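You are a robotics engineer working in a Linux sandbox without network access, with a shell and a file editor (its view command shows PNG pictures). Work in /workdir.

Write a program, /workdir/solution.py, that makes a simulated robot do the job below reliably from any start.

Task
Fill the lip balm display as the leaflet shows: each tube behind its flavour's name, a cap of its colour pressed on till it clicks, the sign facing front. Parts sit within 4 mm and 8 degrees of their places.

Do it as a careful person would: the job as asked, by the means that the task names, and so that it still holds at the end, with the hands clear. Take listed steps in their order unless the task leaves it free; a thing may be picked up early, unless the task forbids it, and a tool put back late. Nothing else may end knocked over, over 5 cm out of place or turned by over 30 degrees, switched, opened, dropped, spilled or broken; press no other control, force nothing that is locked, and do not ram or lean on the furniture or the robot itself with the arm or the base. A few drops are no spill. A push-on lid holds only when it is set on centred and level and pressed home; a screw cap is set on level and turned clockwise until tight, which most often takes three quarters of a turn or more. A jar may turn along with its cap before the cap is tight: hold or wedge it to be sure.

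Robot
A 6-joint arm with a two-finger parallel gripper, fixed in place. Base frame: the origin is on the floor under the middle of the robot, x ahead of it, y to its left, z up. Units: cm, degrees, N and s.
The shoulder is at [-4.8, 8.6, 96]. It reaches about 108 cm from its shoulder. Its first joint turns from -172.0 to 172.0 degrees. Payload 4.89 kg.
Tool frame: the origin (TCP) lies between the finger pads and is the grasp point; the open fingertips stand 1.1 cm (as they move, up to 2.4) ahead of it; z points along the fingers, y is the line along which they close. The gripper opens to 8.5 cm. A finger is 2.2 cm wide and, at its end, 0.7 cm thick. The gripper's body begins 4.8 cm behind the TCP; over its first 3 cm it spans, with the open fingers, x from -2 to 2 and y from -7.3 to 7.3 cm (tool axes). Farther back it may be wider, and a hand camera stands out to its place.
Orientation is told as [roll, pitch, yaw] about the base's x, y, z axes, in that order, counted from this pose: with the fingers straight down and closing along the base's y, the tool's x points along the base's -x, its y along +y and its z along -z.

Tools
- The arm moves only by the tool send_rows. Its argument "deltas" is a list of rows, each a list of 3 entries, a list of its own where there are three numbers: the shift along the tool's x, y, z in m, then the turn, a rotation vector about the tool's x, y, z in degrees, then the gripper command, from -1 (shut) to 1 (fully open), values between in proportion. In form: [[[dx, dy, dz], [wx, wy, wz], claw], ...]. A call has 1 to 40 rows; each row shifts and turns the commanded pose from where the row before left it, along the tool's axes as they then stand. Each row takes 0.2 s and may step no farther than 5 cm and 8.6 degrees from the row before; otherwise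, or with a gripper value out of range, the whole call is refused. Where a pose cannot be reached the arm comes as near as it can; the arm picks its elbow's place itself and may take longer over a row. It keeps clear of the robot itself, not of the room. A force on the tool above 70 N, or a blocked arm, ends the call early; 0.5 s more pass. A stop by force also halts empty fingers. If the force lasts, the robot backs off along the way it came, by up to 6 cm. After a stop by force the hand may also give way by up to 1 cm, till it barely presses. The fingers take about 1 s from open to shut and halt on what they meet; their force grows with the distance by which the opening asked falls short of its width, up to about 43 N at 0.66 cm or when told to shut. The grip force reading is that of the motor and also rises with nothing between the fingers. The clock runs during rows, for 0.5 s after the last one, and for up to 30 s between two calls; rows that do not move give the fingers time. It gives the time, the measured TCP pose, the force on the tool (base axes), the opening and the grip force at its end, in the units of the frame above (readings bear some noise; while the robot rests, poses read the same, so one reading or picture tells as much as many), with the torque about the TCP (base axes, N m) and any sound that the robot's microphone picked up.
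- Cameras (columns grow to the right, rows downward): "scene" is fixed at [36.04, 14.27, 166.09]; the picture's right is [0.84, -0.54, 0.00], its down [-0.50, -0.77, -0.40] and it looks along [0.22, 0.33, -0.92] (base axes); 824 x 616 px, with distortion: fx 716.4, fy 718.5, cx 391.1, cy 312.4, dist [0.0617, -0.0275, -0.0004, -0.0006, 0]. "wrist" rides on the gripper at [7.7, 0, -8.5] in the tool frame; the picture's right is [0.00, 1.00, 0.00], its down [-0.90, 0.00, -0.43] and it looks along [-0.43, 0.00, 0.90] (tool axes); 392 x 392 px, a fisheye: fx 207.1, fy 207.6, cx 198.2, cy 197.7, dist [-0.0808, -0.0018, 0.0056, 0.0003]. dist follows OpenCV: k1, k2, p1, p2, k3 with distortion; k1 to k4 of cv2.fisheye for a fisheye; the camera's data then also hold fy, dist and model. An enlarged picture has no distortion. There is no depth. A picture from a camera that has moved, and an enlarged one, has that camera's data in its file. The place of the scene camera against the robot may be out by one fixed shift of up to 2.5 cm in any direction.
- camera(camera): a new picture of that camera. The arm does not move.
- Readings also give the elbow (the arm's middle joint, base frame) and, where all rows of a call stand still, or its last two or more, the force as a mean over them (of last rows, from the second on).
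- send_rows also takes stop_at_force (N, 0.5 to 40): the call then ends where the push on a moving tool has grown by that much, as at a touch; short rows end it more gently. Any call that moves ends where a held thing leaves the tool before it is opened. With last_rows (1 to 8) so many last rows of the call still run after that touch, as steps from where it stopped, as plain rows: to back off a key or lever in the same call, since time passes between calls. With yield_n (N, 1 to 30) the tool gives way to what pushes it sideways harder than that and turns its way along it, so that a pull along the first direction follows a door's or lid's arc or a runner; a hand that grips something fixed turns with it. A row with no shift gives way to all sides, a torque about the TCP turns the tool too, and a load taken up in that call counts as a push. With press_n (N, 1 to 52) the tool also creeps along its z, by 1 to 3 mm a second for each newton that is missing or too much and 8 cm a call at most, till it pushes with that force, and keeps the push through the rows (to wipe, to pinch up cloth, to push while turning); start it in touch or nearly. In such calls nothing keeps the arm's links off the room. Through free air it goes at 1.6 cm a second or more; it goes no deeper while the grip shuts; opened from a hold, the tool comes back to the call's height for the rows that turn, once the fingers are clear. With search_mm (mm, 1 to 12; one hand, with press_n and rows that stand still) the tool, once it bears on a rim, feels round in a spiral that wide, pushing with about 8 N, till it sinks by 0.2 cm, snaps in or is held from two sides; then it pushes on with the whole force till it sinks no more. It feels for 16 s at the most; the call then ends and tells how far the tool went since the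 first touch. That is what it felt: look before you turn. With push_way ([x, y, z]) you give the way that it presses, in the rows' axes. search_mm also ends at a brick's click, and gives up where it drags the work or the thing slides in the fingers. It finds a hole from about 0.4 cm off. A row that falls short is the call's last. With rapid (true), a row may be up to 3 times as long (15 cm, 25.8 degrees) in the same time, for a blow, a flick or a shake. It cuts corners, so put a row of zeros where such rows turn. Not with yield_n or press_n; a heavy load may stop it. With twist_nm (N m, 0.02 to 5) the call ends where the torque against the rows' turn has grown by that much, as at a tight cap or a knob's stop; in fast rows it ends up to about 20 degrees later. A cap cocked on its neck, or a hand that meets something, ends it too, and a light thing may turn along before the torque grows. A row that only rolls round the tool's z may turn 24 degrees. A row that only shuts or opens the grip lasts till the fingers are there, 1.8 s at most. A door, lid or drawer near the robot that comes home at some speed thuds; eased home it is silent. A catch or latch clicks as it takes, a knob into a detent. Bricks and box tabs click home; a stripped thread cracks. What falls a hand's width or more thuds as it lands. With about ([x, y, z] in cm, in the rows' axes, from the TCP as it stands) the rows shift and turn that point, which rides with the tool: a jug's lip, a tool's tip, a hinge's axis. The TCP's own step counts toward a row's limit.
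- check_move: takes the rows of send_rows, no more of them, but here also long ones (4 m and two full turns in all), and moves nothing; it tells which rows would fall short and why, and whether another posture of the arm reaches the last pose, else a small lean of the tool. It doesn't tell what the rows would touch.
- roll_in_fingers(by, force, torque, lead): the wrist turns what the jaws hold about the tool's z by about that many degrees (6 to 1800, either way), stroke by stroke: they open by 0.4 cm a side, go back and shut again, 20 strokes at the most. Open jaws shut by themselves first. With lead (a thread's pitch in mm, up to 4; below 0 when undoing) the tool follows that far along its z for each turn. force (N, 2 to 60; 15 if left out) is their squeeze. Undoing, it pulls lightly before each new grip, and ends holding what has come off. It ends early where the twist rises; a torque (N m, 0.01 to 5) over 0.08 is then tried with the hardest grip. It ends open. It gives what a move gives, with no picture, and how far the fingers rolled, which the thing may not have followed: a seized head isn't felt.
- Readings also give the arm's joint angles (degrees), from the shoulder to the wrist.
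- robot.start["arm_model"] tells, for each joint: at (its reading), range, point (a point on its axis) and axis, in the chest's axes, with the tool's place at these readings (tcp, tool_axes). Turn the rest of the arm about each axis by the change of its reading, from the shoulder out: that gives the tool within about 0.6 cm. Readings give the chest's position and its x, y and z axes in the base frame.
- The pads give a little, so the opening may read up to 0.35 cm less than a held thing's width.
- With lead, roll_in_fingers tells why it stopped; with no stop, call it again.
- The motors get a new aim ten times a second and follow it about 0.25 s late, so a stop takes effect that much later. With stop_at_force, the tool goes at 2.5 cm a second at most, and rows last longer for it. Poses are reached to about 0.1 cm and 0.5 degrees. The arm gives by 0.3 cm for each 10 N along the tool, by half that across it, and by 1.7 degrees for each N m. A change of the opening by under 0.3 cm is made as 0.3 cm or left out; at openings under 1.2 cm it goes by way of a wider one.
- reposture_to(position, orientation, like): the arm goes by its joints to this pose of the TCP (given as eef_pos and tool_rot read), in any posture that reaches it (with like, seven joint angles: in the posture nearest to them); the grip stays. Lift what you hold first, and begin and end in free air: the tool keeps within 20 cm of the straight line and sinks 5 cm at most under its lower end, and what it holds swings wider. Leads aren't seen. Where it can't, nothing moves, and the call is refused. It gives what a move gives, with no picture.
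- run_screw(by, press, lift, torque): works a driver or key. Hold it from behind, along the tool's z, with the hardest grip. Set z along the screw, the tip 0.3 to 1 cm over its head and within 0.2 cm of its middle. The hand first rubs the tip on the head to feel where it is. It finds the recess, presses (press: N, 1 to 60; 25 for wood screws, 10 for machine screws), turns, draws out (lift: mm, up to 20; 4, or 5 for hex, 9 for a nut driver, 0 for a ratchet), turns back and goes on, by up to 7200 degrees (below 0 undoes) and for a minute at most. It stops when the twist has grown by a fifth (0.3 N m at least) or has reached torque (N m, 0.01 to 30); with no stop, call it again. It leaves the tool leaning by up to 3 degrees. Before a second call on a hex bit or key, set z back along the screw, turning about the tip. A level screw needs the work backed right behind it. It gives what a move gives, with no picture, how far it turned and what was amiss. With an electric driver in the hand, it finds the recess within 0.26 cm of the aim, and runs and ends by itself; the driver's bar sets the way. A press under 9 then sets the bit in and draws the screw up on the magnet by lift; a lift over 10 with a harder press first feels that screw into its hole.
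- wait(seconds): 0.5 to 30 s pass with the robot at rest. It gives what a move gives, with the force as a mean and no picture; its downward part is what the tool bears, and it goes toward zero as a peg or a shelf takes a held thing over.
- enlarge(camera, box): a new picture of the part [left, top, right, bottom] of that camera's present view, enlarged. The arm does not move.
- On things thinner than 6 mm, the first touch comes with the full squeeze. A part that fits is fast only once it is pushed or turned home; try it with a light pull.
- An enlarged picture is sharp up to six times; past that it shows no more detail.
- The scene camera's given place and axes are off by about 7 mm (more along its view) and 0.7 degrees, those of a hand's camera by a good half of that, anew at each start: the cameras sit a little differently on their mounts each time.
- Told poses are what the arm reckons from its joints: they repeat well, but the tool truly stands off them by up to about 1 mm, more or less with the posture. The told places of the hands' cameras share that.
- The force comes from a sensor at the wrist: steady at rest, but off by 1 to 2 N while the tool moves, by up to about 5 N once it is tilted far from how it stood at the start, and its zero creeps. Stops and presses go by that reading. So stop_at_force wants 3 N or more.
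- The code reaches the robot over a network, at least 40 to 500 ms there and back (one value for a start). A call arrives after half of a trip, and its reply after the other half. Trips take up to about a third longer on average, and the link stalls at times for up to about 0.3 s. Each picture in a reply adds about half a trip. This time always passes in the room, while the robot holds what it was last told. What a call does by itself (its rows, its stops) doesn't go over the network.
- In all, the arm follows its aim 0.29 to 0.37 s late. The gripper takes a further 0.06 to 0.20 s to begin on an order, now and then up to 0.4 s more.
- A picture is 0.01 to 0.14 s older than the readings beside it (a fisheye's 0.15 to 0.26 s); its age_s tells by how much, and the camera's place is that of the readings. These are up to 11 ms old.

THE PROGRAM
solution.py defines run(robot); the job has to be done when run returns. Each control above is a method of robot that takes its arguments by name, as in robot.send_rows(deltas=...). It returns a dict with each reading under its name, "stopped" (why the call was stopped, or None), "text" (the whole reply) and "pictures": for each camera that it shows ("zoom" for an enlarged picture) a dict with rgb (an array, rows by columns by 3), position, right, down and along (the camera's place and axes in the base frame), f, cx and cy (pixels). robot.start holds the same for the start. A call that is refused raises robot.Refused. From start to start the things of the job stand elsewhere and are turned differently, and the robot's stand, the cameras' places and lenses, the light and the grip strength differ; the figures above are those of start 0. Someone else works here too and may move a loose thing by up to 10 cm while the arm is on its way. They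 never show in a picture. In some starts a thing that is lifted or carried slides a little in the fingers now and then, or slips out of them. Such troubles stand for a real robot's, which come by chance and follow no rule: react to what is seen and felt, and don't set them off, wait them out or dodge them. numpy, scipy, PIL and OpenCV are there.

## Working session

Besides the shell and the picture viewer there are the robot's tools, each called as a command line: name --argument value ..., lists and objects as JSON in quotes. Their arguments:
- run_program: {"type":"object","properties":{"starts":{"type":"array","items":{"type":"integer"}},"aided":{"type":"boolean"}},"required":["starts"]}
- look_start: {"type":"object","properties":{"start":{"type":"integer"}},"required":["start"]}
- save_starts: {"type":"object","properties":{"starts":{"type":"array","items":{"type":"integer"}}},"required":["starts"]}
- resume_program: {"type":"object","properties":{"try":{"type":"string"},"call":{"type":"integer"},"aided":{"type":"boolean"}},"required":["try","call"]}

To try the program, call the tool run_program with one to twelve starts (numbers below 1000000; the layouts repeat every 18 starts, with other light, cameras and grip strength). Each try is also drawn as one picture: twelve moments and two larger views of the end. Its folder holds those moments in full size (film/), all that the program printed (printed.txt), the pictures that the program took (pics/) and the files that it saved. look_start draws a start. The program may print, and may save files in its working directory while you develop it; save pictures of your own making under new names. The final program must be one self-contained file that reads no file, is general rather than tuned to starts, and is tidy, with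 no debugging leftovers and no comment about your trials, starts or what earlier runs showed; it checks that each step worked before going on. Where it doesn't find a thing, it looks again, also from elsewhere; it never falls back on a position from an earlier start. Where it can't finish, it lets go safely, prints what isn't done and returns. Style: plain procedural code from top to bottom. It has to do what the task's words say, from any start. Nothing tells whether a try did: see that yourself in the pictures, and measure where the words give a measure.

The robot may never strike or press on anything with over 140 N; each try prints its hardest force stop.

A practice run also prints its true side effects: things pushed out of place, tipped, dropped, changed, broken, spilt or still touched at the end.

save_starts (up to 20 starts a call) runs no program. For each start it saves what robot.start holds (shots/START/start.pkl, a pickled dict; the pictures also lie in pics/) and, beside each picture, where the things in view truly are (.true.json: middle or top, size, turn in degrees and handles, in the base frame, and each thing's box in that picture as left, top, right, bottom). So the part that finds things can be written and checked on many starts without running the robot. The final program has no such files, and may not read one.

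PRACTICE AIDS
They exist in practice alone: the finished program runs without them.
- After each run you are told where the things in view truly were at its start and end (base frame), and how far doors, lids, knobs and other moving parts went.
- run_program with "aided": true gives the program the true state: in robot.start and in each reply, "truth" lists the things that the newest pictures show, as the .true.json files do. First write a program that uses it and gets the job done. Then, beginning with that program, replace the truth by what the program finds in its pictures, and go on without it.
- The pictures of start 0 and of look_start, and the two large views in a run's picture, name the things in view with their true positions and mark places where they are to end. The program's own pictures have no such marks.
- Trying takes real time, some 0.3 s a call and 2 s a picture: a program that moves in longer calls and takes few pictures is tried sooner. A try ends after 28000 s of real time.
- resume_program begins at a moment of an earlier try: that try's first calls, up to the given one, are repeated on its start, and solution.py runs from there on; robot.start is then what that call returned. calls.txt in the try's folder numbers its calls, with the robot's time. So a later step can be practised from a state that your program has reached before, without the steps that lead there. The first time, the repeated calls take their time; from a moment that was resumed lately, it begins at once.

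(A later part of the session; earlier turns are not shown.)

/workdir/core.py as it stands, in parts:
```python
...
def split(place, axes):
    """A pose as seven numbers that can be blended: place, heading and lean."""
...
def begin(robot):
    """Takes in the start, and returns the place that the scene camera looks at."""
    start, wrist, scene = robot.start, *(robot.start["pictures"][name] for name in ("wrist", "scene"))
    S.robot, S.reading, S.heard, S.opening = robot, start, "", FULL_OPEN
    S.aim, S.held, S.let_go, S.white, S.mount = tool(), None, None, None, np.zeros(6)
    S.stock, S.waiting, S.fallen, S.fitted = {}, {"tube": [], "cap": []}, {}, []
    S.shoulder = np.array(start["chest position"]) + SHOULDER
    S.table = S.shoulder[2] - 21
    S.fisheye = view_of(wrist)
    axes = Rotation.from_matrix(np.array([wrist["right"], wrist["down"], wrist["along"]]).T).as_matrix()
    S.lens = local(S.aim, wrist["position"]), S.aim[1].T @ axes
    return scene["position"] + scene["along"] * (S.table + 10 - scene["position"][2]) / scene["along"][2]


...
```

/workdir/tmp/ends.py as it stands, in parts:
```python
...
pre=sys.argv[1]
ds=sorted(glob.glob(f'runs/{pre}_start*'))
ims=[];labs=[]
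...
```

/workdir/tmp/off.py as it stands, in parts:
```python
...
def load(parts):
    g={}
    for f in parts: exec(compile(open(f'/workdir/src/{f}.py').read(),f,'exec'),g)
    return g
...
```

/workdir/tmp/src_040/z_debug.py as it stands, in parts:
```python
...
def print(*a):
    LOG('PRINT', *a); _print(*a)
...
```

View /workdir/tmp/s.jpg

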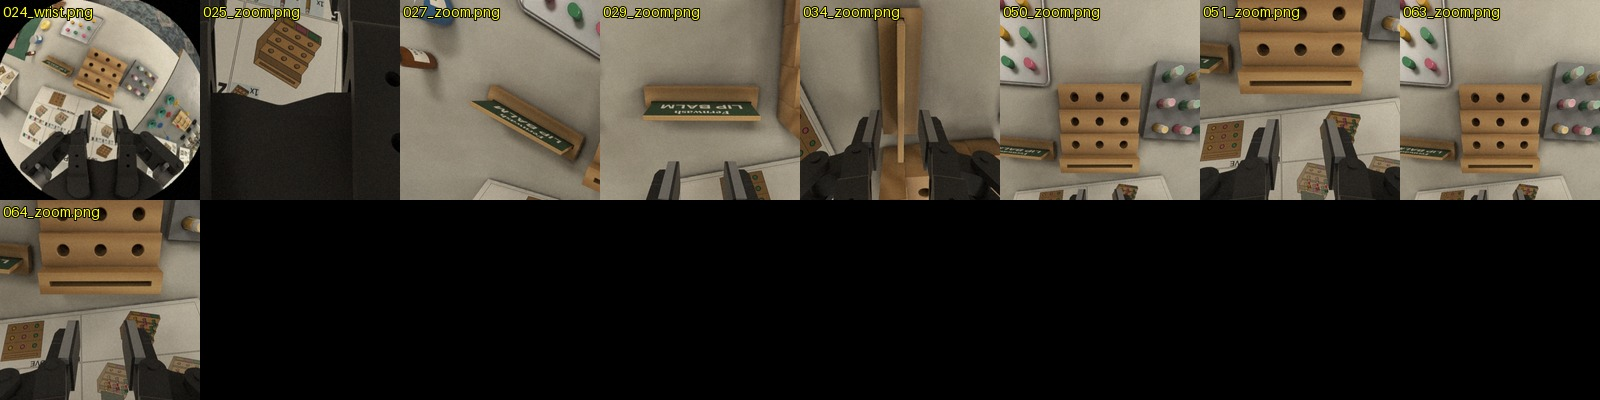

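View /workdir/tmp/s2.jpg

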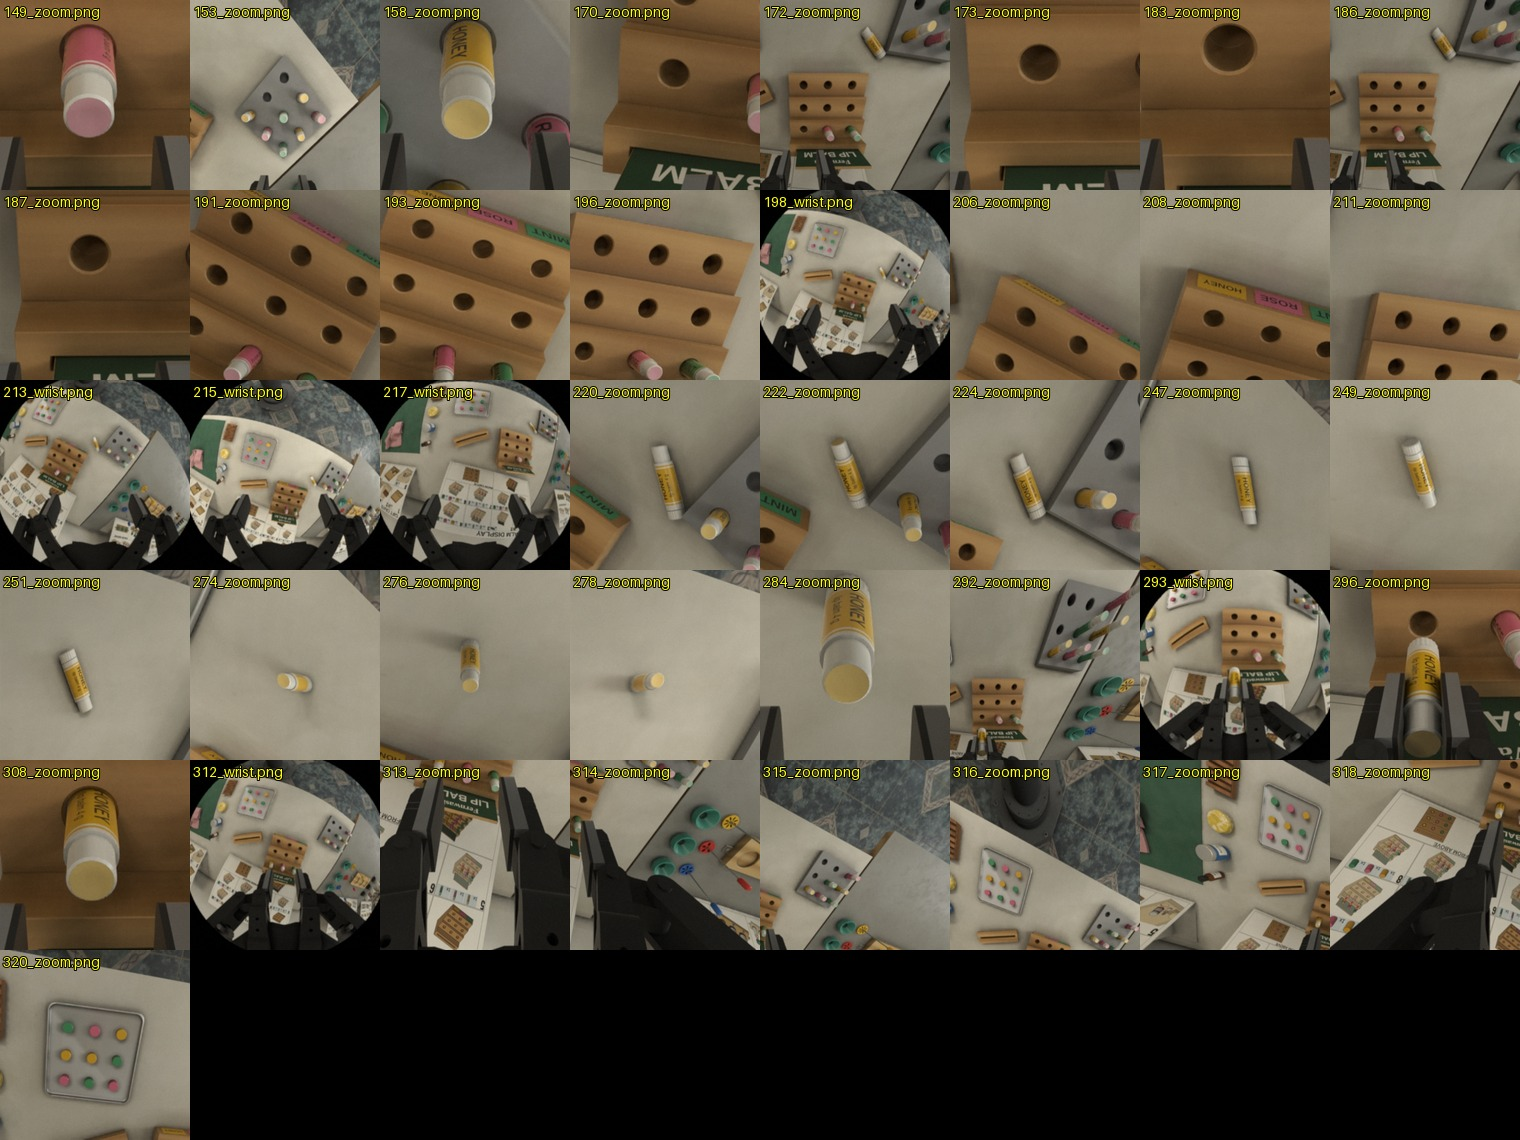

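run_program --starts '[31012,31013,31014,31015,31016,31017,31018,31019,31020,31021,31022,31023]'

```text
start 31012: the program ran to its end; ended at 1024 s after 595 calls; force stops 0; side effects: none; picture: runs/041_start31012/film.png
truly, at the start (base frame, cm): lip balm display middle [64.1, 30.4, 78.2], turned -90.0 degrees; mint lip balm middle [42.6, 44.9, 77.6], turned -96.0 degrees; mint lip balm middle [37.5, 40.8, 77.6], turned -46.0 degrees; mint lip balm middle [47.7, 49.0, 77.6], turned 4.0 degrees; rose lip balm middle [38.5, 50.0, 77.6], turned -96.0 degrees; rose lip balm middle [42.1, 40.4, 77.6], turned -46.0 degrees; rose lip balm middle [47.2, 44.4, 77.6], turned 4.0 degrees; honey lip balm middle [38.0, 45.4, 77.6], turned -96.0 degrees; honey lip balm middle [43.1, 49.5, 77.6], turned -46.0 degrees; honey lip balm middle [46.7, 39.9, 77.6], turned 4.0 degrees; display sign middle [63.9, 10.8, 78.0], turned -111.0 degrees; green cap middle [41.3, 16.9, 75.3], turned -76.0 degrees; green cap middle [43.3, 26.0, 75.3], turned -76.0 degrees; green cap middle [48.3, 22.9, 75.3], turned -76.0 degrees; pink cap middle [40.3, 21.0, 75.3], turned -76.0 degrees; pink cap middle [47.3, 27.0, 75.3], turned -76.0 degrees
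truly, at the end (base frame, cm): lip balm display middle [64.1, 30.4, 78.2], turned -90.0 degrees; mint lip balm middle [62.6, 35.4, 79.7], turned -142.0 degrees; mint lip balm middle [67.1, 35.3, 80.9], turned -92.0 degrees; mint lip balm middle [58.3, 35.4, 78.5], turned -43.0 degrees; rose lip balm middle [62.7, 30.4, 79.7], turned -142.0 degrees; rose lip balm middle [67.0, 30.3, 80.9], turned -92.0 degrees; rose lip balm middle [58.2, 30.4, 78.5], turned -29.0 degrees; honey lip balm middle [67.0, 25.4, 80.9], turned -141.0 degrees; honey lip balm middle [58.2, 25.4, 78.5], turned -94.0 degrees; honey lip balm middle [62.6, 25.4, 79.7], turned -42.0 degrees; display sign middle [70.8, 30.4, 84.4], turned -90.0 degrees; green cap middle [67.1, 35.3, 83.6], turned -47.0 degrees; green cap middle [62.6, 35.4, 82.4], turned -123.0 degrees; green cap middle [58.3, 35.4, 81.2], turned -32.0 degrees; pink cap middle [67.0, 30.3, 83.6], turned -47.0 degrees; pink cap middle [58.2, 30.4, 81.2], turned -80.0 degrees

start 31013: the program ran to its end; ended at 1293 s after 591 calls; force stops 0; side effects: none; picture: runs/041_start31013/film.png
truly, at the start (base frame, cm): lip balm display middle [69.6, 31.1, 78.2], turned -98.0 degrees; mint lip balm middle [76.0, 50.2, 77.6], turned -82.0 degrees; mint lip balm middle [72.2, 44.9, 77.6], turned -32.0 degrees; mint lip balm middle [79.9, 55.4, 77.6], turned 18.0 degrees; rose lip balm middle [70.8, 54.0, 77.6], turned -82.0 degrees; rose lip balm middle [76.7, 45.6, 77.6], turned -32.0 degrees; rose lip balm middle [80.6, 50.8, 77.6], turned 18.0 degrees; honey lip balm middle [71.5, 49.5, 77.6], turned -82.0 degrees; honey lip balm middle [75.4, 54.7, 77.6], turned -32.0 degrees; honey lip balm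 middle [81.3, 46.3, 77.6], turned 18.0 degrees; display sign middle [73.4, 9.2, 78.0], turned -84.0 degrees; green cap middle [56.6, 4.5, 75.3], turned -87.0 degrees; green cap middle [60.2, 13.0, 75.3], turned -87.0 degrees; green cap middle [64.6, 9.2, 75.3], turned -87.0 degrees; pink cap middle [56.4, 8.7, 75.3], turned -87.0 degrees; pink cap middle [64.4, 13.3, 75.3], turned -87.0 degrees
truly, at the end (base frame, cm): lip balm display middle [69.6, 31.1, 78.2], turned -98.0 degrees; mint lip balm middle [68.8, 36.2, 79.7], turned -113.0 degrees; mint lip balm middle [73.1, 35.7, 80.9], turned -51.0 degrees; mint lip balm middle [64.4, 36.8, 78.5], turned -14.0 degrees; rose lip balm middle [68.1, 31.3, 79.7], turned -126.0 degrees; rose lip balm middle [72.5, 30.7, 80.9], turned -48.0 degrees; rose lip balm middle [63.7, 31.9, 78.5], turned -9.0 degrees; honey lip balm middle [71.8, 25.7, 80.9], turned -95.0 degrees; honey lip balm middle [63.1, 26.9, 78.5], turned -58.0 degrees; honey lip balm middle [67.4, 26.3, 79.7], turned 2.0 degrees; display sign middle [76.1, 30.2, 84.4], turned -97.0 degrees; green cap middle [73.1, 35.7, 83.6], turned -57.0 degrees; green cap middle [68.8, 36.2, 82.4], turned -118.0 degrees; green cap middle [64.4, 36.8, 81.2], turned -28.0 degrees; pink cap middle [72.5, 30.7, 83.6], turned -57.0 degrees; pink cap middle [63.7, 31.9, 81.2], turned -48.0 degrees

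start 31014: the program ran to its end; ended at 1206 s after 589 calls; force stops 0; side effects: none; picture: runs/041_start31014/film.png
truly, at the start (base frame, cm): lip balm display middle [65.9, 40.5, 78.2], turned -64.0 degrees; mint lip balm middle [61.0, 61.4, 77.6], turned -81.0 degrees; mint lip balm middle [57.2, 56.1, 77.6], turned -31.0 degrees; mint lip balm middle [64.8, 66.7, 77.6], turned 19.0 degrees; rose lip balm middle [55.7, 65.2, 77.6], turned -81.0 degrees; rose lip balm middle [61.7, 56.9, 77.6], turned -31.0 degrees; rose lip balm middle [65.5, 62.2, 77.6], turned 19.0 degrees; honey lip balm middle [56.4, 60.7, 77.6], turned -81.0 degrees; honey lip balm middle [60.2, 66.0, 77.6], turned -31.0 degrees; honey lip balm middle [66.3, 57.6, 77.6], turned 19.0 degrees; display sign middle [74.5, 18.4, 78.0], turned -99.0 degrees; green cap middle [53.2, 15.7, 75.3], turned -102.0 degrees; green cap middle [59.0, 22.9, 75.3], turned -102.0 degrees; green cap middle [62.1, 18.0, 75.3], turned -102.0 degrees; pink cap middle [54.0, 19.7, 75.3], turned -102.0 degrees; pink cap middle [63.0, 22.0, 75.3], turned -102.0 degrees
truly, at the end (base frame, cm): lip balm display middle [65.9, 40.5, 78.2], turned -64.0 degrees; mint lip balm middle [62.3, 44.3, 79.7], turned -106.0 degrees; mint lip balm middle [66.3, 46.2, 80.9], turned -58.0 degrees; mint lip balm middle [58.4, 42.4, 78.5], turned -16.0 degrees; rose lip balm middle [64.5, 39.9, 79.7], turned -101.0 degrees; rose lip balm middle [68.4, 41.8, 80.9], turned -59.0 degrees; rose lip balm middle [60.6, 37.9, 78.5], turned 5.0 degrees; honey lip balm middle [70.7, 37.3, 80.9], turned -109.0 degrees; honey lip balm middle [62.7, 33.4, 78.5], turned -45.0 degrees; honey lip balm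 middle [66.7, 35.3, 79.7], turned -10.0 degrees; display sign middle [71.8, 43.4, 84.4], turned -64.0 degrees; green cap middle [66.3, 46.2, 83.6], turned -89.0 degrees; green cap middle [62.3, 44.3, 82.4], turned -89.0 degrees; green cap middle [58.4, 42.4, 81.2], turned -131.0 degrees; pink cap middle [68.4, 41.8, 83.6], turned -90.0 degrees; pink cap middle [60.6, 37.9, 81.2], turned -86.0 degrees

start 31015: the program ran to its end; ended at 1069 s after 596 calls; force stops 0; side effects: none; picture: runs/041_start31015/film.png
truly, at the start (base frame, cm): lip balm display middle [66.5, 33.8, 78.2], turned -89.0 degrees; mint lip balm middle [65.5, 53.1, 77.6], turned -89.0 degrees; mint lip balm middle [61.0, 48.4, 77.6], turned -39.0 degrees; mint lip balm middle [70.1, 57.7, 77.6], turned 11.0 degrees; rose lip balm middle [60.9, 57.6, 77.6], turned -89.0 degrees; rose lip balm middle [65.6, 48.5, 77.6], turned -39.0 degrees; rose lip balm middle [70.1, 53.1, 77.6], turned 11.0 degrees; honey lip balm middle [60.9, 53.0, 77.6], turned -89.0 degrees; honey lip balm middle [65.5, 57.7, 77.6], turned -39.0 degrees; honey lip balm middle [70.2, 48.5, 77.6], turned 11.0 degrees; display sign middle [68.1, 12.9, 78.0], turned -109.0 degrees; green cap middle [43.5, 14.9, 75.3], turned -90.0 degrees; green cap middle [47.7, 23.2, 75.3], turned -90.0 degrees; green cap middle [51.8, 19.0, 75.3], turned -90.0 degrees; pink cap middle [43.5, 19.0, 75.3], turned -90.0 degrees; pink cap middle [51.8, 23.2, 75.3], turned -90.0 degrees
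truly, at the end (base frame, cm): lip balm display middle [66.5, 33.8, 78.2], turned -89.0 degrees; mint lip balm middle [64.9, 38.8, 79.7], turned -135.0 degrees; mint lip balm middle [69.4, 38.9, 80.9], turned -85.0 degrees; mint lip balm middle [60.5, 38.7, 78.5], turned -39.0 degrees; rose lip balm middle [65.0, 33.8, 79.7], turned -122.0 degrees; rose lip balm middle [69.4, 33.9, 80.9], turned -84.0 degrees; honey lip balm middle [69.6, 28.9, 80.9], turned -135.0 degrees; honey lip balm middle [60.8, 28.7, 78.5], turned -71.0 degrees; honey lip balm middle [65.1, 28.7, 79.7], turned 9.0 degrees; display sign middle [73.1, 34.0, 84.4], turned -89.0 degrees; green cap middle [69.4, 38.9, 83.6], turned -136.0 degrees; green cap middle [64.9, 38.8, 82.4], turned -122.0 degrees; green cap middle [60.5, 38.7, 81.2], turned -108.0 degrees; pink cap middle [69.4, 33.9, 83.6], turned -136.0 degrees; pink cap middle [60.6, 33.7, 81.2], turned -95.0 degrees; pink cap middle [65.0, 33.8, 82.4], turned -123.0 degrees

start 31016: the program ran to its end; ended at 1053 s after 592 calls; force stops 0; side effects: none; picture: runs/041_start31016/film.png
truly, at the start (base frame, cm): lip balm display middle [70.6, 35.4, 78.2], turned -104.0 degrees; mint lip balm middle [70.1, 55.6, 77.6], turned -106.0 degrees; mint lip balm middle [64.4, 52.5, 77.6], turned -56.0 degrees; mint lip balm middle [75.8, 58.7, 77.6], turned -6.0 degrees; rose lip balm middle [67.0, 61.3, 77.6], turned -106.0 degrees; rose lip balm middle [68.8, 51.2, 77.6], turned -56.0 degrees; rose lip balm middle [74.5, 54.3, 77.6], turned -6.0 degrees; honey lip balm middle [65.7, 56.9, 77.6], turned -106.0 degrees; honey lip balm middle [71.4, 60.0, 77.6], turned -56.0 degrees; honey lip balm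 middle [73.2, 49.9, 77.6], turned -6.0 degrees; display sign middle [76.6, 15.1, 78.0], turned -121.0 degrees; green cap middle [53.5, 8.5, 75.3], turned -72.0 degrees; green cap middle [55.0, 17.6, 75.3], turned -72.0 degrees; green cap middle [60.2, 14.9, 75.3], turned -72.0 degrees; pink cap middle [52.3, 12.4, 75.3], turned -72.0 degrees; pink cap middle [58.9, 18.9, 75.3], turned -72.0 degrees
truly, at the end (base frame, cm): lip balm display middle [70.6, 35.4, 78.2], turned -104.0 degrees; mint lip balm middle [70.4, 40.7, 79.7], turned -151.0 degrees; mint lip balm middle [74.7, 39.6, 80.9], turned -101.0 degrees; mint lip balm middle [66.1, 41.8, 78.5], turned -52.0 degrees; rose lip balm middle [69.2, 35.8, 79.7], turned -151.0 degrees; rose lip balm middle [73.5, 34.8, 80.9], turned -101.0 degrees; rose lip balm middle [64.9, 36.8, 78.5], turned -50.0 degrees; honey lip balm middle [72.3, 29.9, 80.9], turned -149.0 degrees; honey lip balm middle [63.6, 32.0, 78.5], turned -98.0 degrees; honey lip balm middle [68.0, 30.9, 79.7], turned -50.0 degrees; display sign middle [77.1, 33.9, 84.4], turned -104.0 degrees; green cap middle [74.7, 39.6, 83.6], turned -57.0 degrees; green cap middle [70.4, 40.7, 82.4], turned -27.0 degrees; green cap middle [66.1, 41.8, 81.2], turned -12.0 degrees; pink cap middle [73.5, 34.8, 83.6], turned -57.0 degrees; pink cap middle [69.2, 35.8, 82.4], turned -27.0 degrees
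Trying again: the honey cap is no longer where it was.

start 31017: the program ran to its end; ended at 1269 s after 603 calls; force stops 0; side effects: none; picture: runs/041_start31017/film.png
truly, at the start (base frame, cm): lip balm display middle [62.3, 34.6, 78.2], turned 174.0 degrees; mint lip balm middle [43.2, 48.2, 77.6], turned -89.0 degrees; mint lip balm middle [38.7, 43.5, 77.6], turned -39.0 degrees; mint lip balm middle [47.7, 52.9, 77.6], turned 11.0 degrees; rose lip balm middle [38.5, 52.7, 77.6], turned -89.0 degrees; rose lip balm middle [43.3, 43.6, 77.6], turned -39.0 degrees; rose lip balm middle [47.8, 48.3, 77.6], turned 11.0 degrees; honey lip balm middle [38.6, 48.1, 77.6], turned -89.0 degrees; honey lip balm middle [43.1, 52.8, 77.6], turned -39.0 degrees; honey lip balm middle [47.9, 43.7, 77.6], turned 11.0 degrees; display sign middle [64.8, 13.5, 78.0], turned -113.0 degrees; green cap middle [39.2, 12.2, 75.3], turned -103.0 degrees; green cap middle [45.0, 19.3, 75.3], turned -103.0 degrees; green cap middle [48.1, 14.4, 75.3], turned -103.0 degrees; pink cap middle [40.1, 16.2, 75.3], turned -103.0 degrees; pink cap middle [49.1, 18.4, 75.3], turned -103.0 degrees
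truly, at the end (base frame, cm): lip balm display middle [62.3, 34.6, 78.2], turned 174.0 degrees; mint lip balm middle [67.5, 35.6, 79.7], turned -14.0 degrees; mint lip balm middle [67.0, 31.2, 80.9], turned -172.0 degrees; mint lip balm middle [67.9, 40.0, 78.5], turned 56.0 degrees; rose lip balm middle [62.5, 36.1, 79.7], turned -45.0 degrees; rose lip balm middle [62.0, 31.8, 80.9], turned -173.0 degrees; rose lip balm middle [62.9, 40.6, 78.5], turned 56.0 degrees; honey lip balm middle [57.0, 32.3, 80.9], turned 165.0 degrees; honey lip balm middle [57.9, 41.0, 78.5], turned 7.0 degrees; honey lip balm middle [57.5, 36.6, 79.7], turned 56.0 degrees; display sign middle [61.6, 28.1, 84.4], turned 174.0 degrees; green cap middle [67.0, 31.2, 83.6], turned -63.0 degrees; green cap middle [67.5, 35.6, 82.4], turned 3.0 degrees; green cap middle [67.9, 40.0, 81.2], turned -103.0 degrees; pink cap middle [62.0, 31.8, 83.6], turned -42.0 degrees; pink cap middle [62.9, 40.6, 81.2], turned -73.0 degrees

start 31018: the program ran to its end; ended at 1093 s after 623 calls; force stops 0; side effects: none; picture: runs/041_start31018/film.png
truly, at the start (base frame, cm): lip balm display middle [76.1, 49.5, 78.2], turned -83.0 degrees; mint lip balm middle [67.3, 67.5, 77.6], turned -92.0 degrees; mint lip balm middle [62.6, 63.1, 77.6], turned -42.0 degrees; mint lip balm middle [72.0, 72.0, 77.6], turned 8.0 degrees; rose lip balm middle [62.8, 72.3, 77.6], turned -92.0 degrees; rose lip balm middle [67.2, 62.9, 77.6], turned -42.0 degrees; rose lip balm middle [71.9, 67.4, 77.6], turned 8.0 degrees; honey lip balm middle [62.7, 67.7, 77.6], turned -92.0 degrees; honey lip balm middle [67.4, 72.1, 77.6], turned -42.0 degrees; honey lip balm middle [71.8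, 62.8, 77.6], turned 8.0 degrees; display sign middle [77.8, 30.4, 78.0], turned -105.0 degrees; green cap middle [54.6, 24.9, 75.3], turned -82.0 degrees; green cap middle [57.5, 33.7, 75.3], turned -82.0 degrees; green cap middle [62.2, 30.1, 75.3], turned -82.0 degrees; pink cap middle [54.0, 29.0, 75.3], turned -82.0 degrees; pink cap middle [61.6, 34.2, 75.3], turned -82.0 degrees
truly, at the end (base frame, cm): lip balm display middle [76.1, 49.5, 78.2], turned -83.0 degrees; mint lip balm middle [74.0, 54.3, 79.7], turned -122.0 degrees; mint lip balm middle [78.4, 54.9, 80.9], turned -72.0 degrees; mint lip balm middle [69.7, 53.8, 78.5], turned -51.0 degrees; rose lip balm middle [74.6, 49.3, 79.7], turned -136.0 degrees; rose lip balm middle [79.0, 49.9, 80.9], turned -71.0 degrees; rose lip balm middle [70.3, 48.8, 78.5], turned -23.0 degrees; honey lip balm middle [79.6, 44.9, 80.9], turned -123.0 degrees; honey lip balm middle [70.9, 43.8, 78.5], turned -73.0 degrees; honey lip balm middle [75.2, 44.4, 79.7], turned -22.0 degrees; display sign middle [82.7, 50.2, 84.4], turned -84.0 degrees; green cap middle [78.4, 54.9, 83.6], turned -127.0 degrees; green cap middle [74.0, 54.3, 82.4], turned -97.0 degrees; green cap middle [69.7, 53.8, 81.2], turned -97.0 degrees; pink cap middle [79.0, 49.9, 83.6], turned -127.0 degrees; pink cap middle [70.3, 48.8, 81.2], turned -84.0 degrees

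start 31019: the program ran to its end; ended at 1182 s after 613 calls; force stops 0; side effects: none; picture: runs/041_start31019/film.png
truly, at the start (base frame, cm): lip balm display middle [65.8, 41.1, 78.2], turned -105.0 degrees; mint lip balm middle [66.9, 61.4, 77.6], turned -84.0 degrees; mint lip balm middle [62.8, 56.4, 77.6], turned -34.0 degrees; mint lip balm middle [71.0, 66.5, 77.6], turned 16.0 degrees; rose lip balm middle [61.8, 65.5, 77.6], turned -84.0 degrees; rose lip balm middle [67.4, 56.9, 77.6], turned -34.0 degrees; rose lip balm middle [71.5, 61.9, 77.6], turned 16.0 degrees; honey lip balm middle [62.3, 60.9, 77.6], turned -84.0 degrees; honey lip balm middle [66.4, 66.0, 77.6], turned -34.0 degrees; honey lip balm middle [72.0, 57.4, 77.6], turned 16.0 degrees; display sign middle [73.2, 16.5, 78.0], turned -105.0 degrees; green cap middle [49.4, 14.9, 75.3], turned -95.0 degrees; green cap middle [54.2, 22.8, 75.3], turned -95.0 degrees; green cap middle [58.0, 18.3, 75.3], turned -95.0 degrees; pink cap middle [49.7, 19.0, 75.3], turned -95.0 degrees; pink cap middle [58.3, 22.4, 75.3], turned -95.0 degrees
truly, at the end (base frame, cm): lip balm display middle [65.8, 41.1, 78.2], turned -105.0 degrees; mint lip balm middle [65.7, 46.4, 79.7], turned -112.0 degrees; mint lip balm middle [69.9, 45.2, 80.9], turned -94.0 degrees; mint lip balm middle [61.4, 47.5, 78.5], turned -16.0 degrees; rose lip balm middle [64.3, 41.5, 79.7], turned -147.0 degrees; rose lip balm middle [68.6, 40.4, 80.9], turned -93.0 degrees; rose lip balm middle [60.0, 42.7, 78.5], turned -30.0 degrees; honey lip balm middle [67.3, 35.6, 80.9], turned -116.0 degrees; honey lip balm middle [58.8, 37.9, 78.5], turned -97.0 degrees; honey lip balm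 middle [63.0, 36.7, 79.7], turned -45.0 degrees; display sign middle [72.2, 39.5, 84.4], turned -105.0 degrees; green cap middle [65.7, 46.4, 82.4], turned -83.0 degrees; green cap middle [69.9, 45.2, 83.6], turned -156.0 degrees; green cap middle [61.4, 47.5, 81.2], turned -113.0 degrees; pink cap middle [68.6, 40.4, 83.6], turned -67.0 degrees; pink cap middle [60.0, 42.7, 81.2], turned -81.0 degrees
Trying again: the mint cap is no longer where it was.

start 31020: the program ran to its end; ended at 1095 s after 600 calls; force stops 0; side effects: none; picture: runs/041_start31020/film.png
truly, at the start (base frame, cm): lip balm display middle [64.3, 40.9, 78.2], turned -110.0 degrees; mint lip balm middle [59.3, 60.4, 77.6], turned -93.0 degrees; mint lip balm middle [54.5, 56.0, 77.6], turned -43.0 degrees; mint lip balm middle [64.1, 64.7, 77.6], turned 7.0 degrees; rose lip balm middle [54.9, 65.2, 77.6], turned -93.0 degrees; rose lip balm middle [59.1, 55.8, 77.6], turned -43.0 degrees; rose lip balm middle [63.9, 60.1, 77.6], turned 7.0 degrees; honey lip balm middle [54.7, 60.6, 77.6], turned -93.0 degrees; honey lip balm middle [59.5, 65.0, 77.6], turned -43.0 degrees; honey lip balm middle [63.7, 55.6, 77.6], turned 7.0 degrees; display sign middle [66.1, 19.1, 78.0], turned -86.0 degrees; green cap middle [45.7, 16.6, 75.3], turned -102.0 degrees; green cap middle [51.4, 23.8, 75.3], turned -102.0 degrees; green cap middle [54.6, 19.0, 75.3], turned -102.0 degrees; pink cap middle [46.5, 20.6, 75.3], turned -102.0 degrees; pink cap middle [55.5, 23.0, 75.3], turned -102.0 degrees
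truly, at the end (base frame, cm): lip balm display middle [64.3, 40.9, 78.2], turned -110.0 degrees; mint lip balm middle [64.6, 46.2, 79.7], turned -149.0 degrees; mint lip balm middle [68.7, 44.7, 80.9], turned -104.0 degrees; mint lip balm middle [60.4, 47.6, 78.5], turned -55.0 degrees; rose lip balm middle [62.9, 41.4, 79.7], turned -156.0 degrees; rose lip balm middle [67.0, 39.9, 80.9], turned -101.0 degrees; rose lip balm middle [58.7, 43.0, 78.5], turned -53.0 degrees; honey lip balm middle [65.3, 35.3, 80.9], turned -155.0 degrees; honey lip balm middle [57.1, 38.2, 78.5], turned -102.0 degrees; honey lip balm middle [61.2, 36.8, 79.7], turned -54.0 degrees; display sign middle [70.5, 38.7, 84.4], turned -110.0 degrees; green cap middle [64.6, 46.2, 82.4], turned -88.0 degrees; green cap middle [68.7, 44.7, 83.6], turned -169.0 degrees; green cap middle [60.4, 47.6, 81.2], turned -124.0 degrees; pink cap middle [67.0, 39.9, 83.6], turned -77.0 degrees; pink cap middle [58.7, 43.0, 81.2], turned -85.0 degrees
Trying again: the mint cap is no longer where it was.

start 31021: the program ran to its end; ended at 1364 s after 609 calls; force stops 0; side effects: none; picture: runs/041_start31021/film.png
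truly, at the start (base frame, cm): lip balm display middle [66.2, 39.9, 78.2], turned -77.0 degrees; mint lip balm middle [54.4, 60.0, 77.6], turned -69.0 degrees; mint lip balm middle [51.8, 54.1, 77.6], turned -19.0 degrees; mint lip balm middle [57.1, 65.9, 77.6], turned 31.0 degrees; rose lip balm middle [48.5, 62.7, 77.6], turned -69.0 degrees; rose lip balm middle [56.1, 55.7, 77.6], turned -19.0 degrees; rose lip balm middle [58.8, 61.6, 77.6], turned 31.0 degrees; honey lip balm middle [50.1, 58.4, 77.6], turned -69.0 degrees; honey lip balm middle [52.8, 64.3, 77.6], turned -19.0 degrees; honey lip balm middle [60.4, 57.3, 77.6], turned 31.0 degrees; display sign middle [70.0, 17.1, 78.0], turned -115.0 degrees; green cap middle [49.0, 16.2, 75.3], turned -97.0 degrees; green cap middle [54.1, 23.9, 75.3], turned -97.0 degrees; green cap middle [57.7, 19.3, 75.3], turned -97.0 degrees; pink cap middle [49.5, 20.3, 75.3], turned -97.0 degrees; pink cap middle [58.2, 23.4, 75.3], turned -97.0 degrees
truly, at the end (base frame, cm): lip balm display middle [66.2, 39.9, 78.2], turned -77.0 degrees; mint lip balm middle [63.7, 44.5, 79.7], turned -89.0 degrees; mint lip balm middle [68.0, 45.4, 80.9], turned -36.0 degrees; mint lip balm middle [59.4, 43.5, 78.5], turned 25.0 degrees; rose lip balm middle [64.8, 39.6, 79.7], turned -104.0 degrees; rose lip balm middle [69.0, 40.6, 80.9], turned -36.0 degrees; rose lip balm middle [60.5, 38.6, 78.5], turned -3.0 degrees; honey lip balm middle [70.1, 35.7, 80.9], turned -86.0 degrees; honey lip balm middle [61.5, 33.8, 78.5], turned -50.0 degrees; honey lip balm middle [65.9, 34.7, 79.7], turned 16.0 degrees; display sign middle [72.7, 41.4, 84.4], turned -78.0 degrees; green cap middle [68.0, 45.4, 83.6], turned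 -145.0 degrees; green cap middle [63.7, 44.5, 82.4], turned -130.0 degrees; green cap middle [59.4, 43.5, 81.2], turned -129.0 degrees; pink cap middle [69.0, 40.6, 83.6], turned -49.0 degrees; pink cap middle [60.5, 38.6, 81.2], turned -84.0 degrees

start 31022: the program ran to its end; ended at 1195 s after 590 calls; force stops 0; side effects: none; picture: runs/041_start31022/film.png
truly, at the start (base frame, cm): lip balm display middle [72.0, 39.3, 78.2], turned -102.0 degrees; mint lip balm middle [64.7, 59.3, 77.6], turned -78.0 degrees; mint lip balm middle [61.2, 53.8, 77.6], turned -28.0 degrees; mint lip balm middle [68.2, 64.8, 77.6], turned 22.0 degrees; rose lip balm middle [59.2, 62.8, 77.6], turned -78.0 degrees; rose lip balm middle [65.7, 54.8, 77.6], turned -28.0 degrees; rose lip balm middle [69.2, 60.3, 77.6], turned 22.0 degrees; honey lip balm middle [60.2, 58.3, 77.6], turned -78.0 degrees; honey lip balm middle [63.7, 63.8, 77.6], turned -28.0 degrees; honey lip balm middle [70.2, 55.8, 77.6], turned 22.0 degrees; display sign middle [84.9, 16.9, 78.0], turned -118.0 degrees; green cap middle [64.5, 14.5, 75.3], turned -80.0 degrees; green cap middle [67.1, 23.4, 75.3], turned -80.0 degrees; green cap middle [71.9, 20.0, 75.3], turned -80.0 degrees; pink cap middle [63.7, 18.6, 75.3], turned -80.0 degrees; pink cap middle [71.1, 24.1, 75.3], turned -80.0 degrees
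truly, at the end (base frame, cm): lip balm display middle [72.0, 39.3, 78.2], turned -102.0 degrees; mint lip balm middle [71.6, 44.5, 79.7], turned -104.0 degrees; mint lip balm middle [67.3, 45.4, 78.5], turned -3.0 degrees; rose lip balm middle [70.5, 39.6, 79.7], turned -120.0 degrees; rose lip balm middle [74.8, 38.7, 80.9], turned -56.0 degrees; rose lip balm middle [66.2, 40.5, 78.5], turned -18.0 degrees; honey lip balm middle [73.8, 33.8, 80.9], turned -126.0 degrees; honey lip balm middle [65.1, 35.7, 78.5], turned -68.0 degrees; honey lip balm middle [69.4, 34.7, 79.7], turned -3.0 degrees; display sign middle [78.4, 38.0, 84.4], turned -102.0 degrees; green cap middle [71.6, 44.5, 82.4], turned -97.0 degrees; green cap middle [67.3, 45.4, 81.2], turned 9.0 degrees; pink cap middle [74.8, 38.7, 83.6], turned -127.0 degrees; pink cap middle [66.2, 40.5, 81.2], turned -51.0 degrees; pink cap middle [70.5, 39.6, 82.4], turned -5.0 degrees; yellow cap middle [73.8, 33.8, 83.6], turned -80.0 degrees

start 31023: the program ran to its end; ended at 1199 s after 609 calls; force stops 0; side effects: none; picture: runs/041_start31023/film.png
truly, at the start (base frame, cm): lip balm display middle [65.8, 46.5, 78.2], turned -80.0 degrees; mint lip balm middle [49.0, 65.6, 77.6], turned -91.0 degrees; mint lip balm middle [44.2, 61.1, 77.6], turned -41.0 degrees; mint lip balm middle [53.7, 70.1, 77.6], turned 9.0 degrees; rose lip balm middle [44.5, 70.3, 77.6], turned -91.0 degrees; rose lip balm middle [48.8, 61.0, 77.6], turned -41.0 degrees; rose lip balm middle [53.6, 65.5, 77.6], turned 9.0 degrees; honey lip balm middle [44.4, 65.7, 77.6], turned -91.0 degrees; honey lip balm middle [49.1, 70.2, 77.6], turned -41.0 degrees; honey lip balm middle [53.4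, 60.9, 77.6], turned 9.0 degrees; display sign middle [70.7, 21.2, 78.0], turned -87.0 degrees; green cap middle [44.5, 22.8, 75.3], turned -104.0 degrees; green cap middle [50.5, 29.8, 75.3], turned -104.0 degrees; green cap middle [53.5, 24.8, 75.3], turned -104.0 degrees; pink cap middle [45.5, 26.8, 75.3], turned -104.0 degrees; pink cap middle [54.6, 28.8, 75.3], turned -104.0 degrees
truly, at the end (base frame, cm): lip balm display middle [65.8, 46.5, 78.2], turned -80.0 degrees; mint lip balm middle [63.5, 51.2, 79.7], turned -123.0 degrees; mint lip balm middle [67.9, 51.9, 80.9], turned -70.0 degrees; mint lip balm middle [59.1, 50.5, 78.5], turned -21.0 degrees; rose lip balm middle [64.3, 46.2, 79.7], turned -121.0 degrees; rose lip balm middle [68.7, 47.0, 80.9], turned -71.0 degrees; rose lip balm middle [60.0, 45.5, 78.5], turned -21.0 degrees; honey lip balm middle [69.6, 42.1, 80.9], turned -122.0 degrees; honey lip balm middle [60.8, 40.6, 78.5], turned -95.0 degrees; honey lip balm middle [65.2, 41.3, 79.7], turned -21.0 degrees; display sign middle [72.3, 47.6, 84.4], turned -80.0 degrees; green cap middle [67.9, 51.9, 83.6], turned -110.0 degrees; green cap middle [63.5, 51.2, 82.4], turned -103.0 degrees; green cap middle [59.1, 50.5, 81.2], turned -88.0 degrees; pink cap middle [68.7, 47.0, 83.6], turned -116.0 degrees; pink cap middle [60.0, 45.5, 81.2], turned -88.0 degrees
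```

```bash
cd /workdir; cat > tmp/capsheet.py <<'E'
import glob,cv2,sys,json
import numpy as np
pre=sys.argv[1]
ds=sorted(glob.glob(f'runs/{pre}_start*'))
rows=[]
W=120
for d in ds:
    js=sorted(glob.glob(d+'/pics/*zoom.json'))
    last=json.load(open(js[-1]))
    sel=[]
    for j in js:
        c=json.load(open(j))
        dz=c['position'][2]-last['position'][2]
        if abs(c['f']-last['f'])<140 and np.linalg.norm(np.array(c['position'][:2])-last['position'][:2])<26 and -1.6<dz<3.5:
            im=cv2.imread(j[:-4]+'png'); h=im.shape[0]
            x,y=int(np.clip(0.5*h,0,h-1)),0
            p=cv2.cvtColor(im[int(h*.38):int(h*.56),int(h*.4):int(h*.62)],cv2.COLOR_BGR2HSV)
            if (p[...,1]<75).mean()<0.25: sel.append(j)
    row=np.zeros((W,W*12,3),np.uint8)
    for i,j in enumerate(sel[-12:]):
        im=cv2.imread(j[:-4]+'png'); h=im.shape[0]
        im=cv2.resize(im[:int(h*.8),int(h*.1):int(h*.9)],(W,W),interpolation=cv2.INTER_AREA)
        cv2.putText(im,d[-5:]+' '+j.split('/')[-1][:3],(2,W-4),0,0.4,(255,255,255),1)
        row[:,i*W:(i+1)*W]=im
    print(d,len(sel))
    rows.append(row)
cv2.imwrite('tmp/s.jpg',np.vstack(rows),[1,92])
ims=[]
for d in ds:
    im=cv2.imread(d+'/film/11_'+glob.glob(d+'/film/11_*')[0].split('11_')[-1])
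    im=cv2.imread(sorted(glob.glob(d+'/film/10_*'))[0])
    cv2.putText(im,d[-5:],(4,24),0,0.8,(0,255,255),2); ims.append(cv2.resize(im,(480,300),interpolation=cv2.INTER_AREA))
cv2.imwrite('tmp/s2.jpg',np.vstack([np.hstack(ims[i:i+3]) for i in range(0,len(ims),3)]),[1,92])
E
python3 tmp/capsheet.py 041
```

```text
runs/041_start31012 9
runs/041_start31013 10
runs/041_start31014 9
runs/041_start31015 9
runs/041_start31016 9
runs/041_start31017 9
runs/041_start31018 9
runs/041_start31019 9
runs/041_start31020 9
runs/041_start31021 9
runs/041_start31022 9
runs/041_start31023 9
```

View /workdir/tmp/s.jpg

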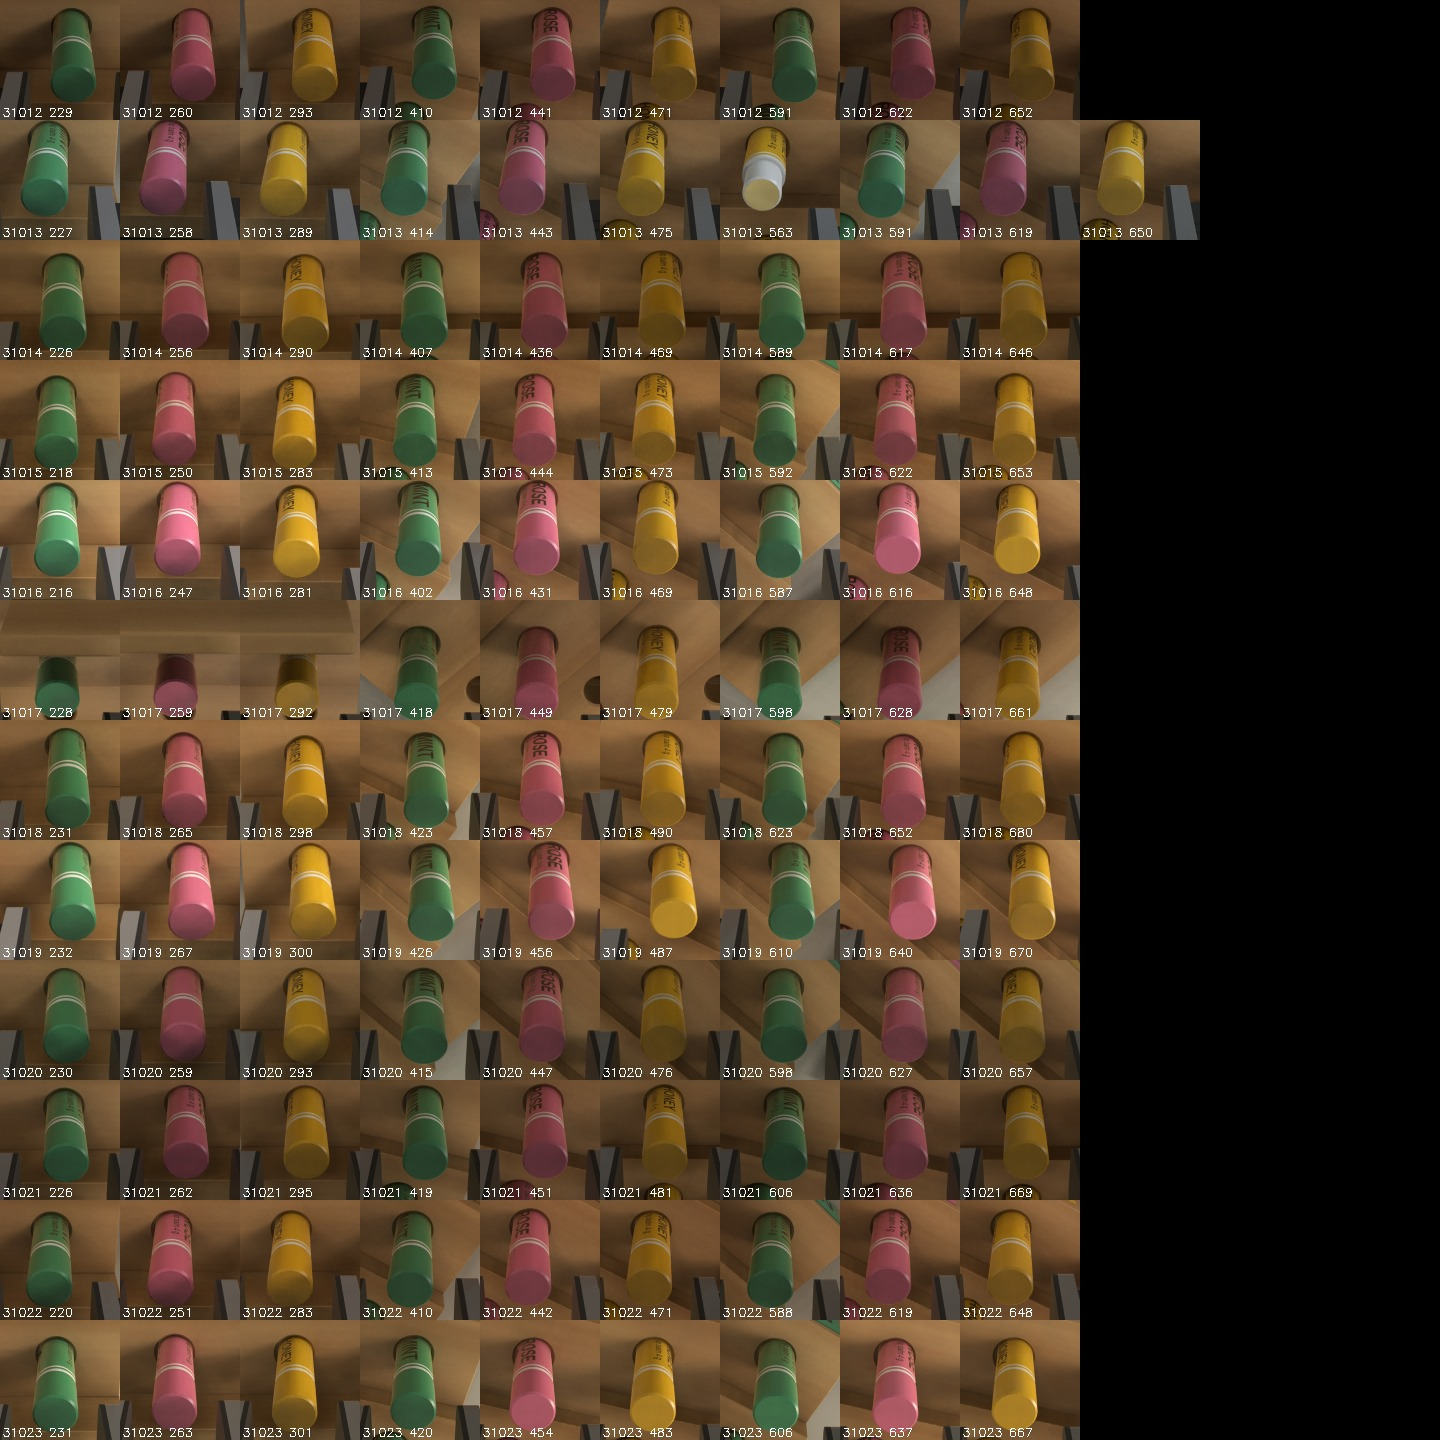

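```bash
cd /workdir; python3 - <<'E'
import glob,cv2,numpy as np
ims=[]
for d in sorted(glob.glob('runs/041_start*')):
    im=cv2.imread(d+'/film.png')[600:1000,760:1160].copy()
    cv2.putText(im,d[-5:],(4,24),0,0.8,(255,255,255),2); ims.append(im)
cv2.imwrite('tmp/s.jpg',np.vstack([np.hstack(ims[i:i+4]) for i in range(0,12,4)]),[1,92])
rows=[]
for s in ('040_start31001','040_start31002','040_start31007','041_start31016','041_start31019','041_start31020'):
    fs=sorted(glob.glob(f'runs/{s}/film/*.png'))
    r=[]
    for f in (fs[0],fs[6],fs[8],fs[11]):
        im=cv2.resize(cv2.imread(f),(352,220),interpolation=cv2.INTER_AREA)
        cv2.putText(im,s[-5:]+' '+f.split('/')[-1][3:-4],(4,16),0,0.5,(0,255,255),1); r.append(im)
    rows.append(np.hstack(r))
cv2.imwrite('tmp/s2.jpg',np.vstack(rows),[1,92])
E
```

```text
(no output)
```

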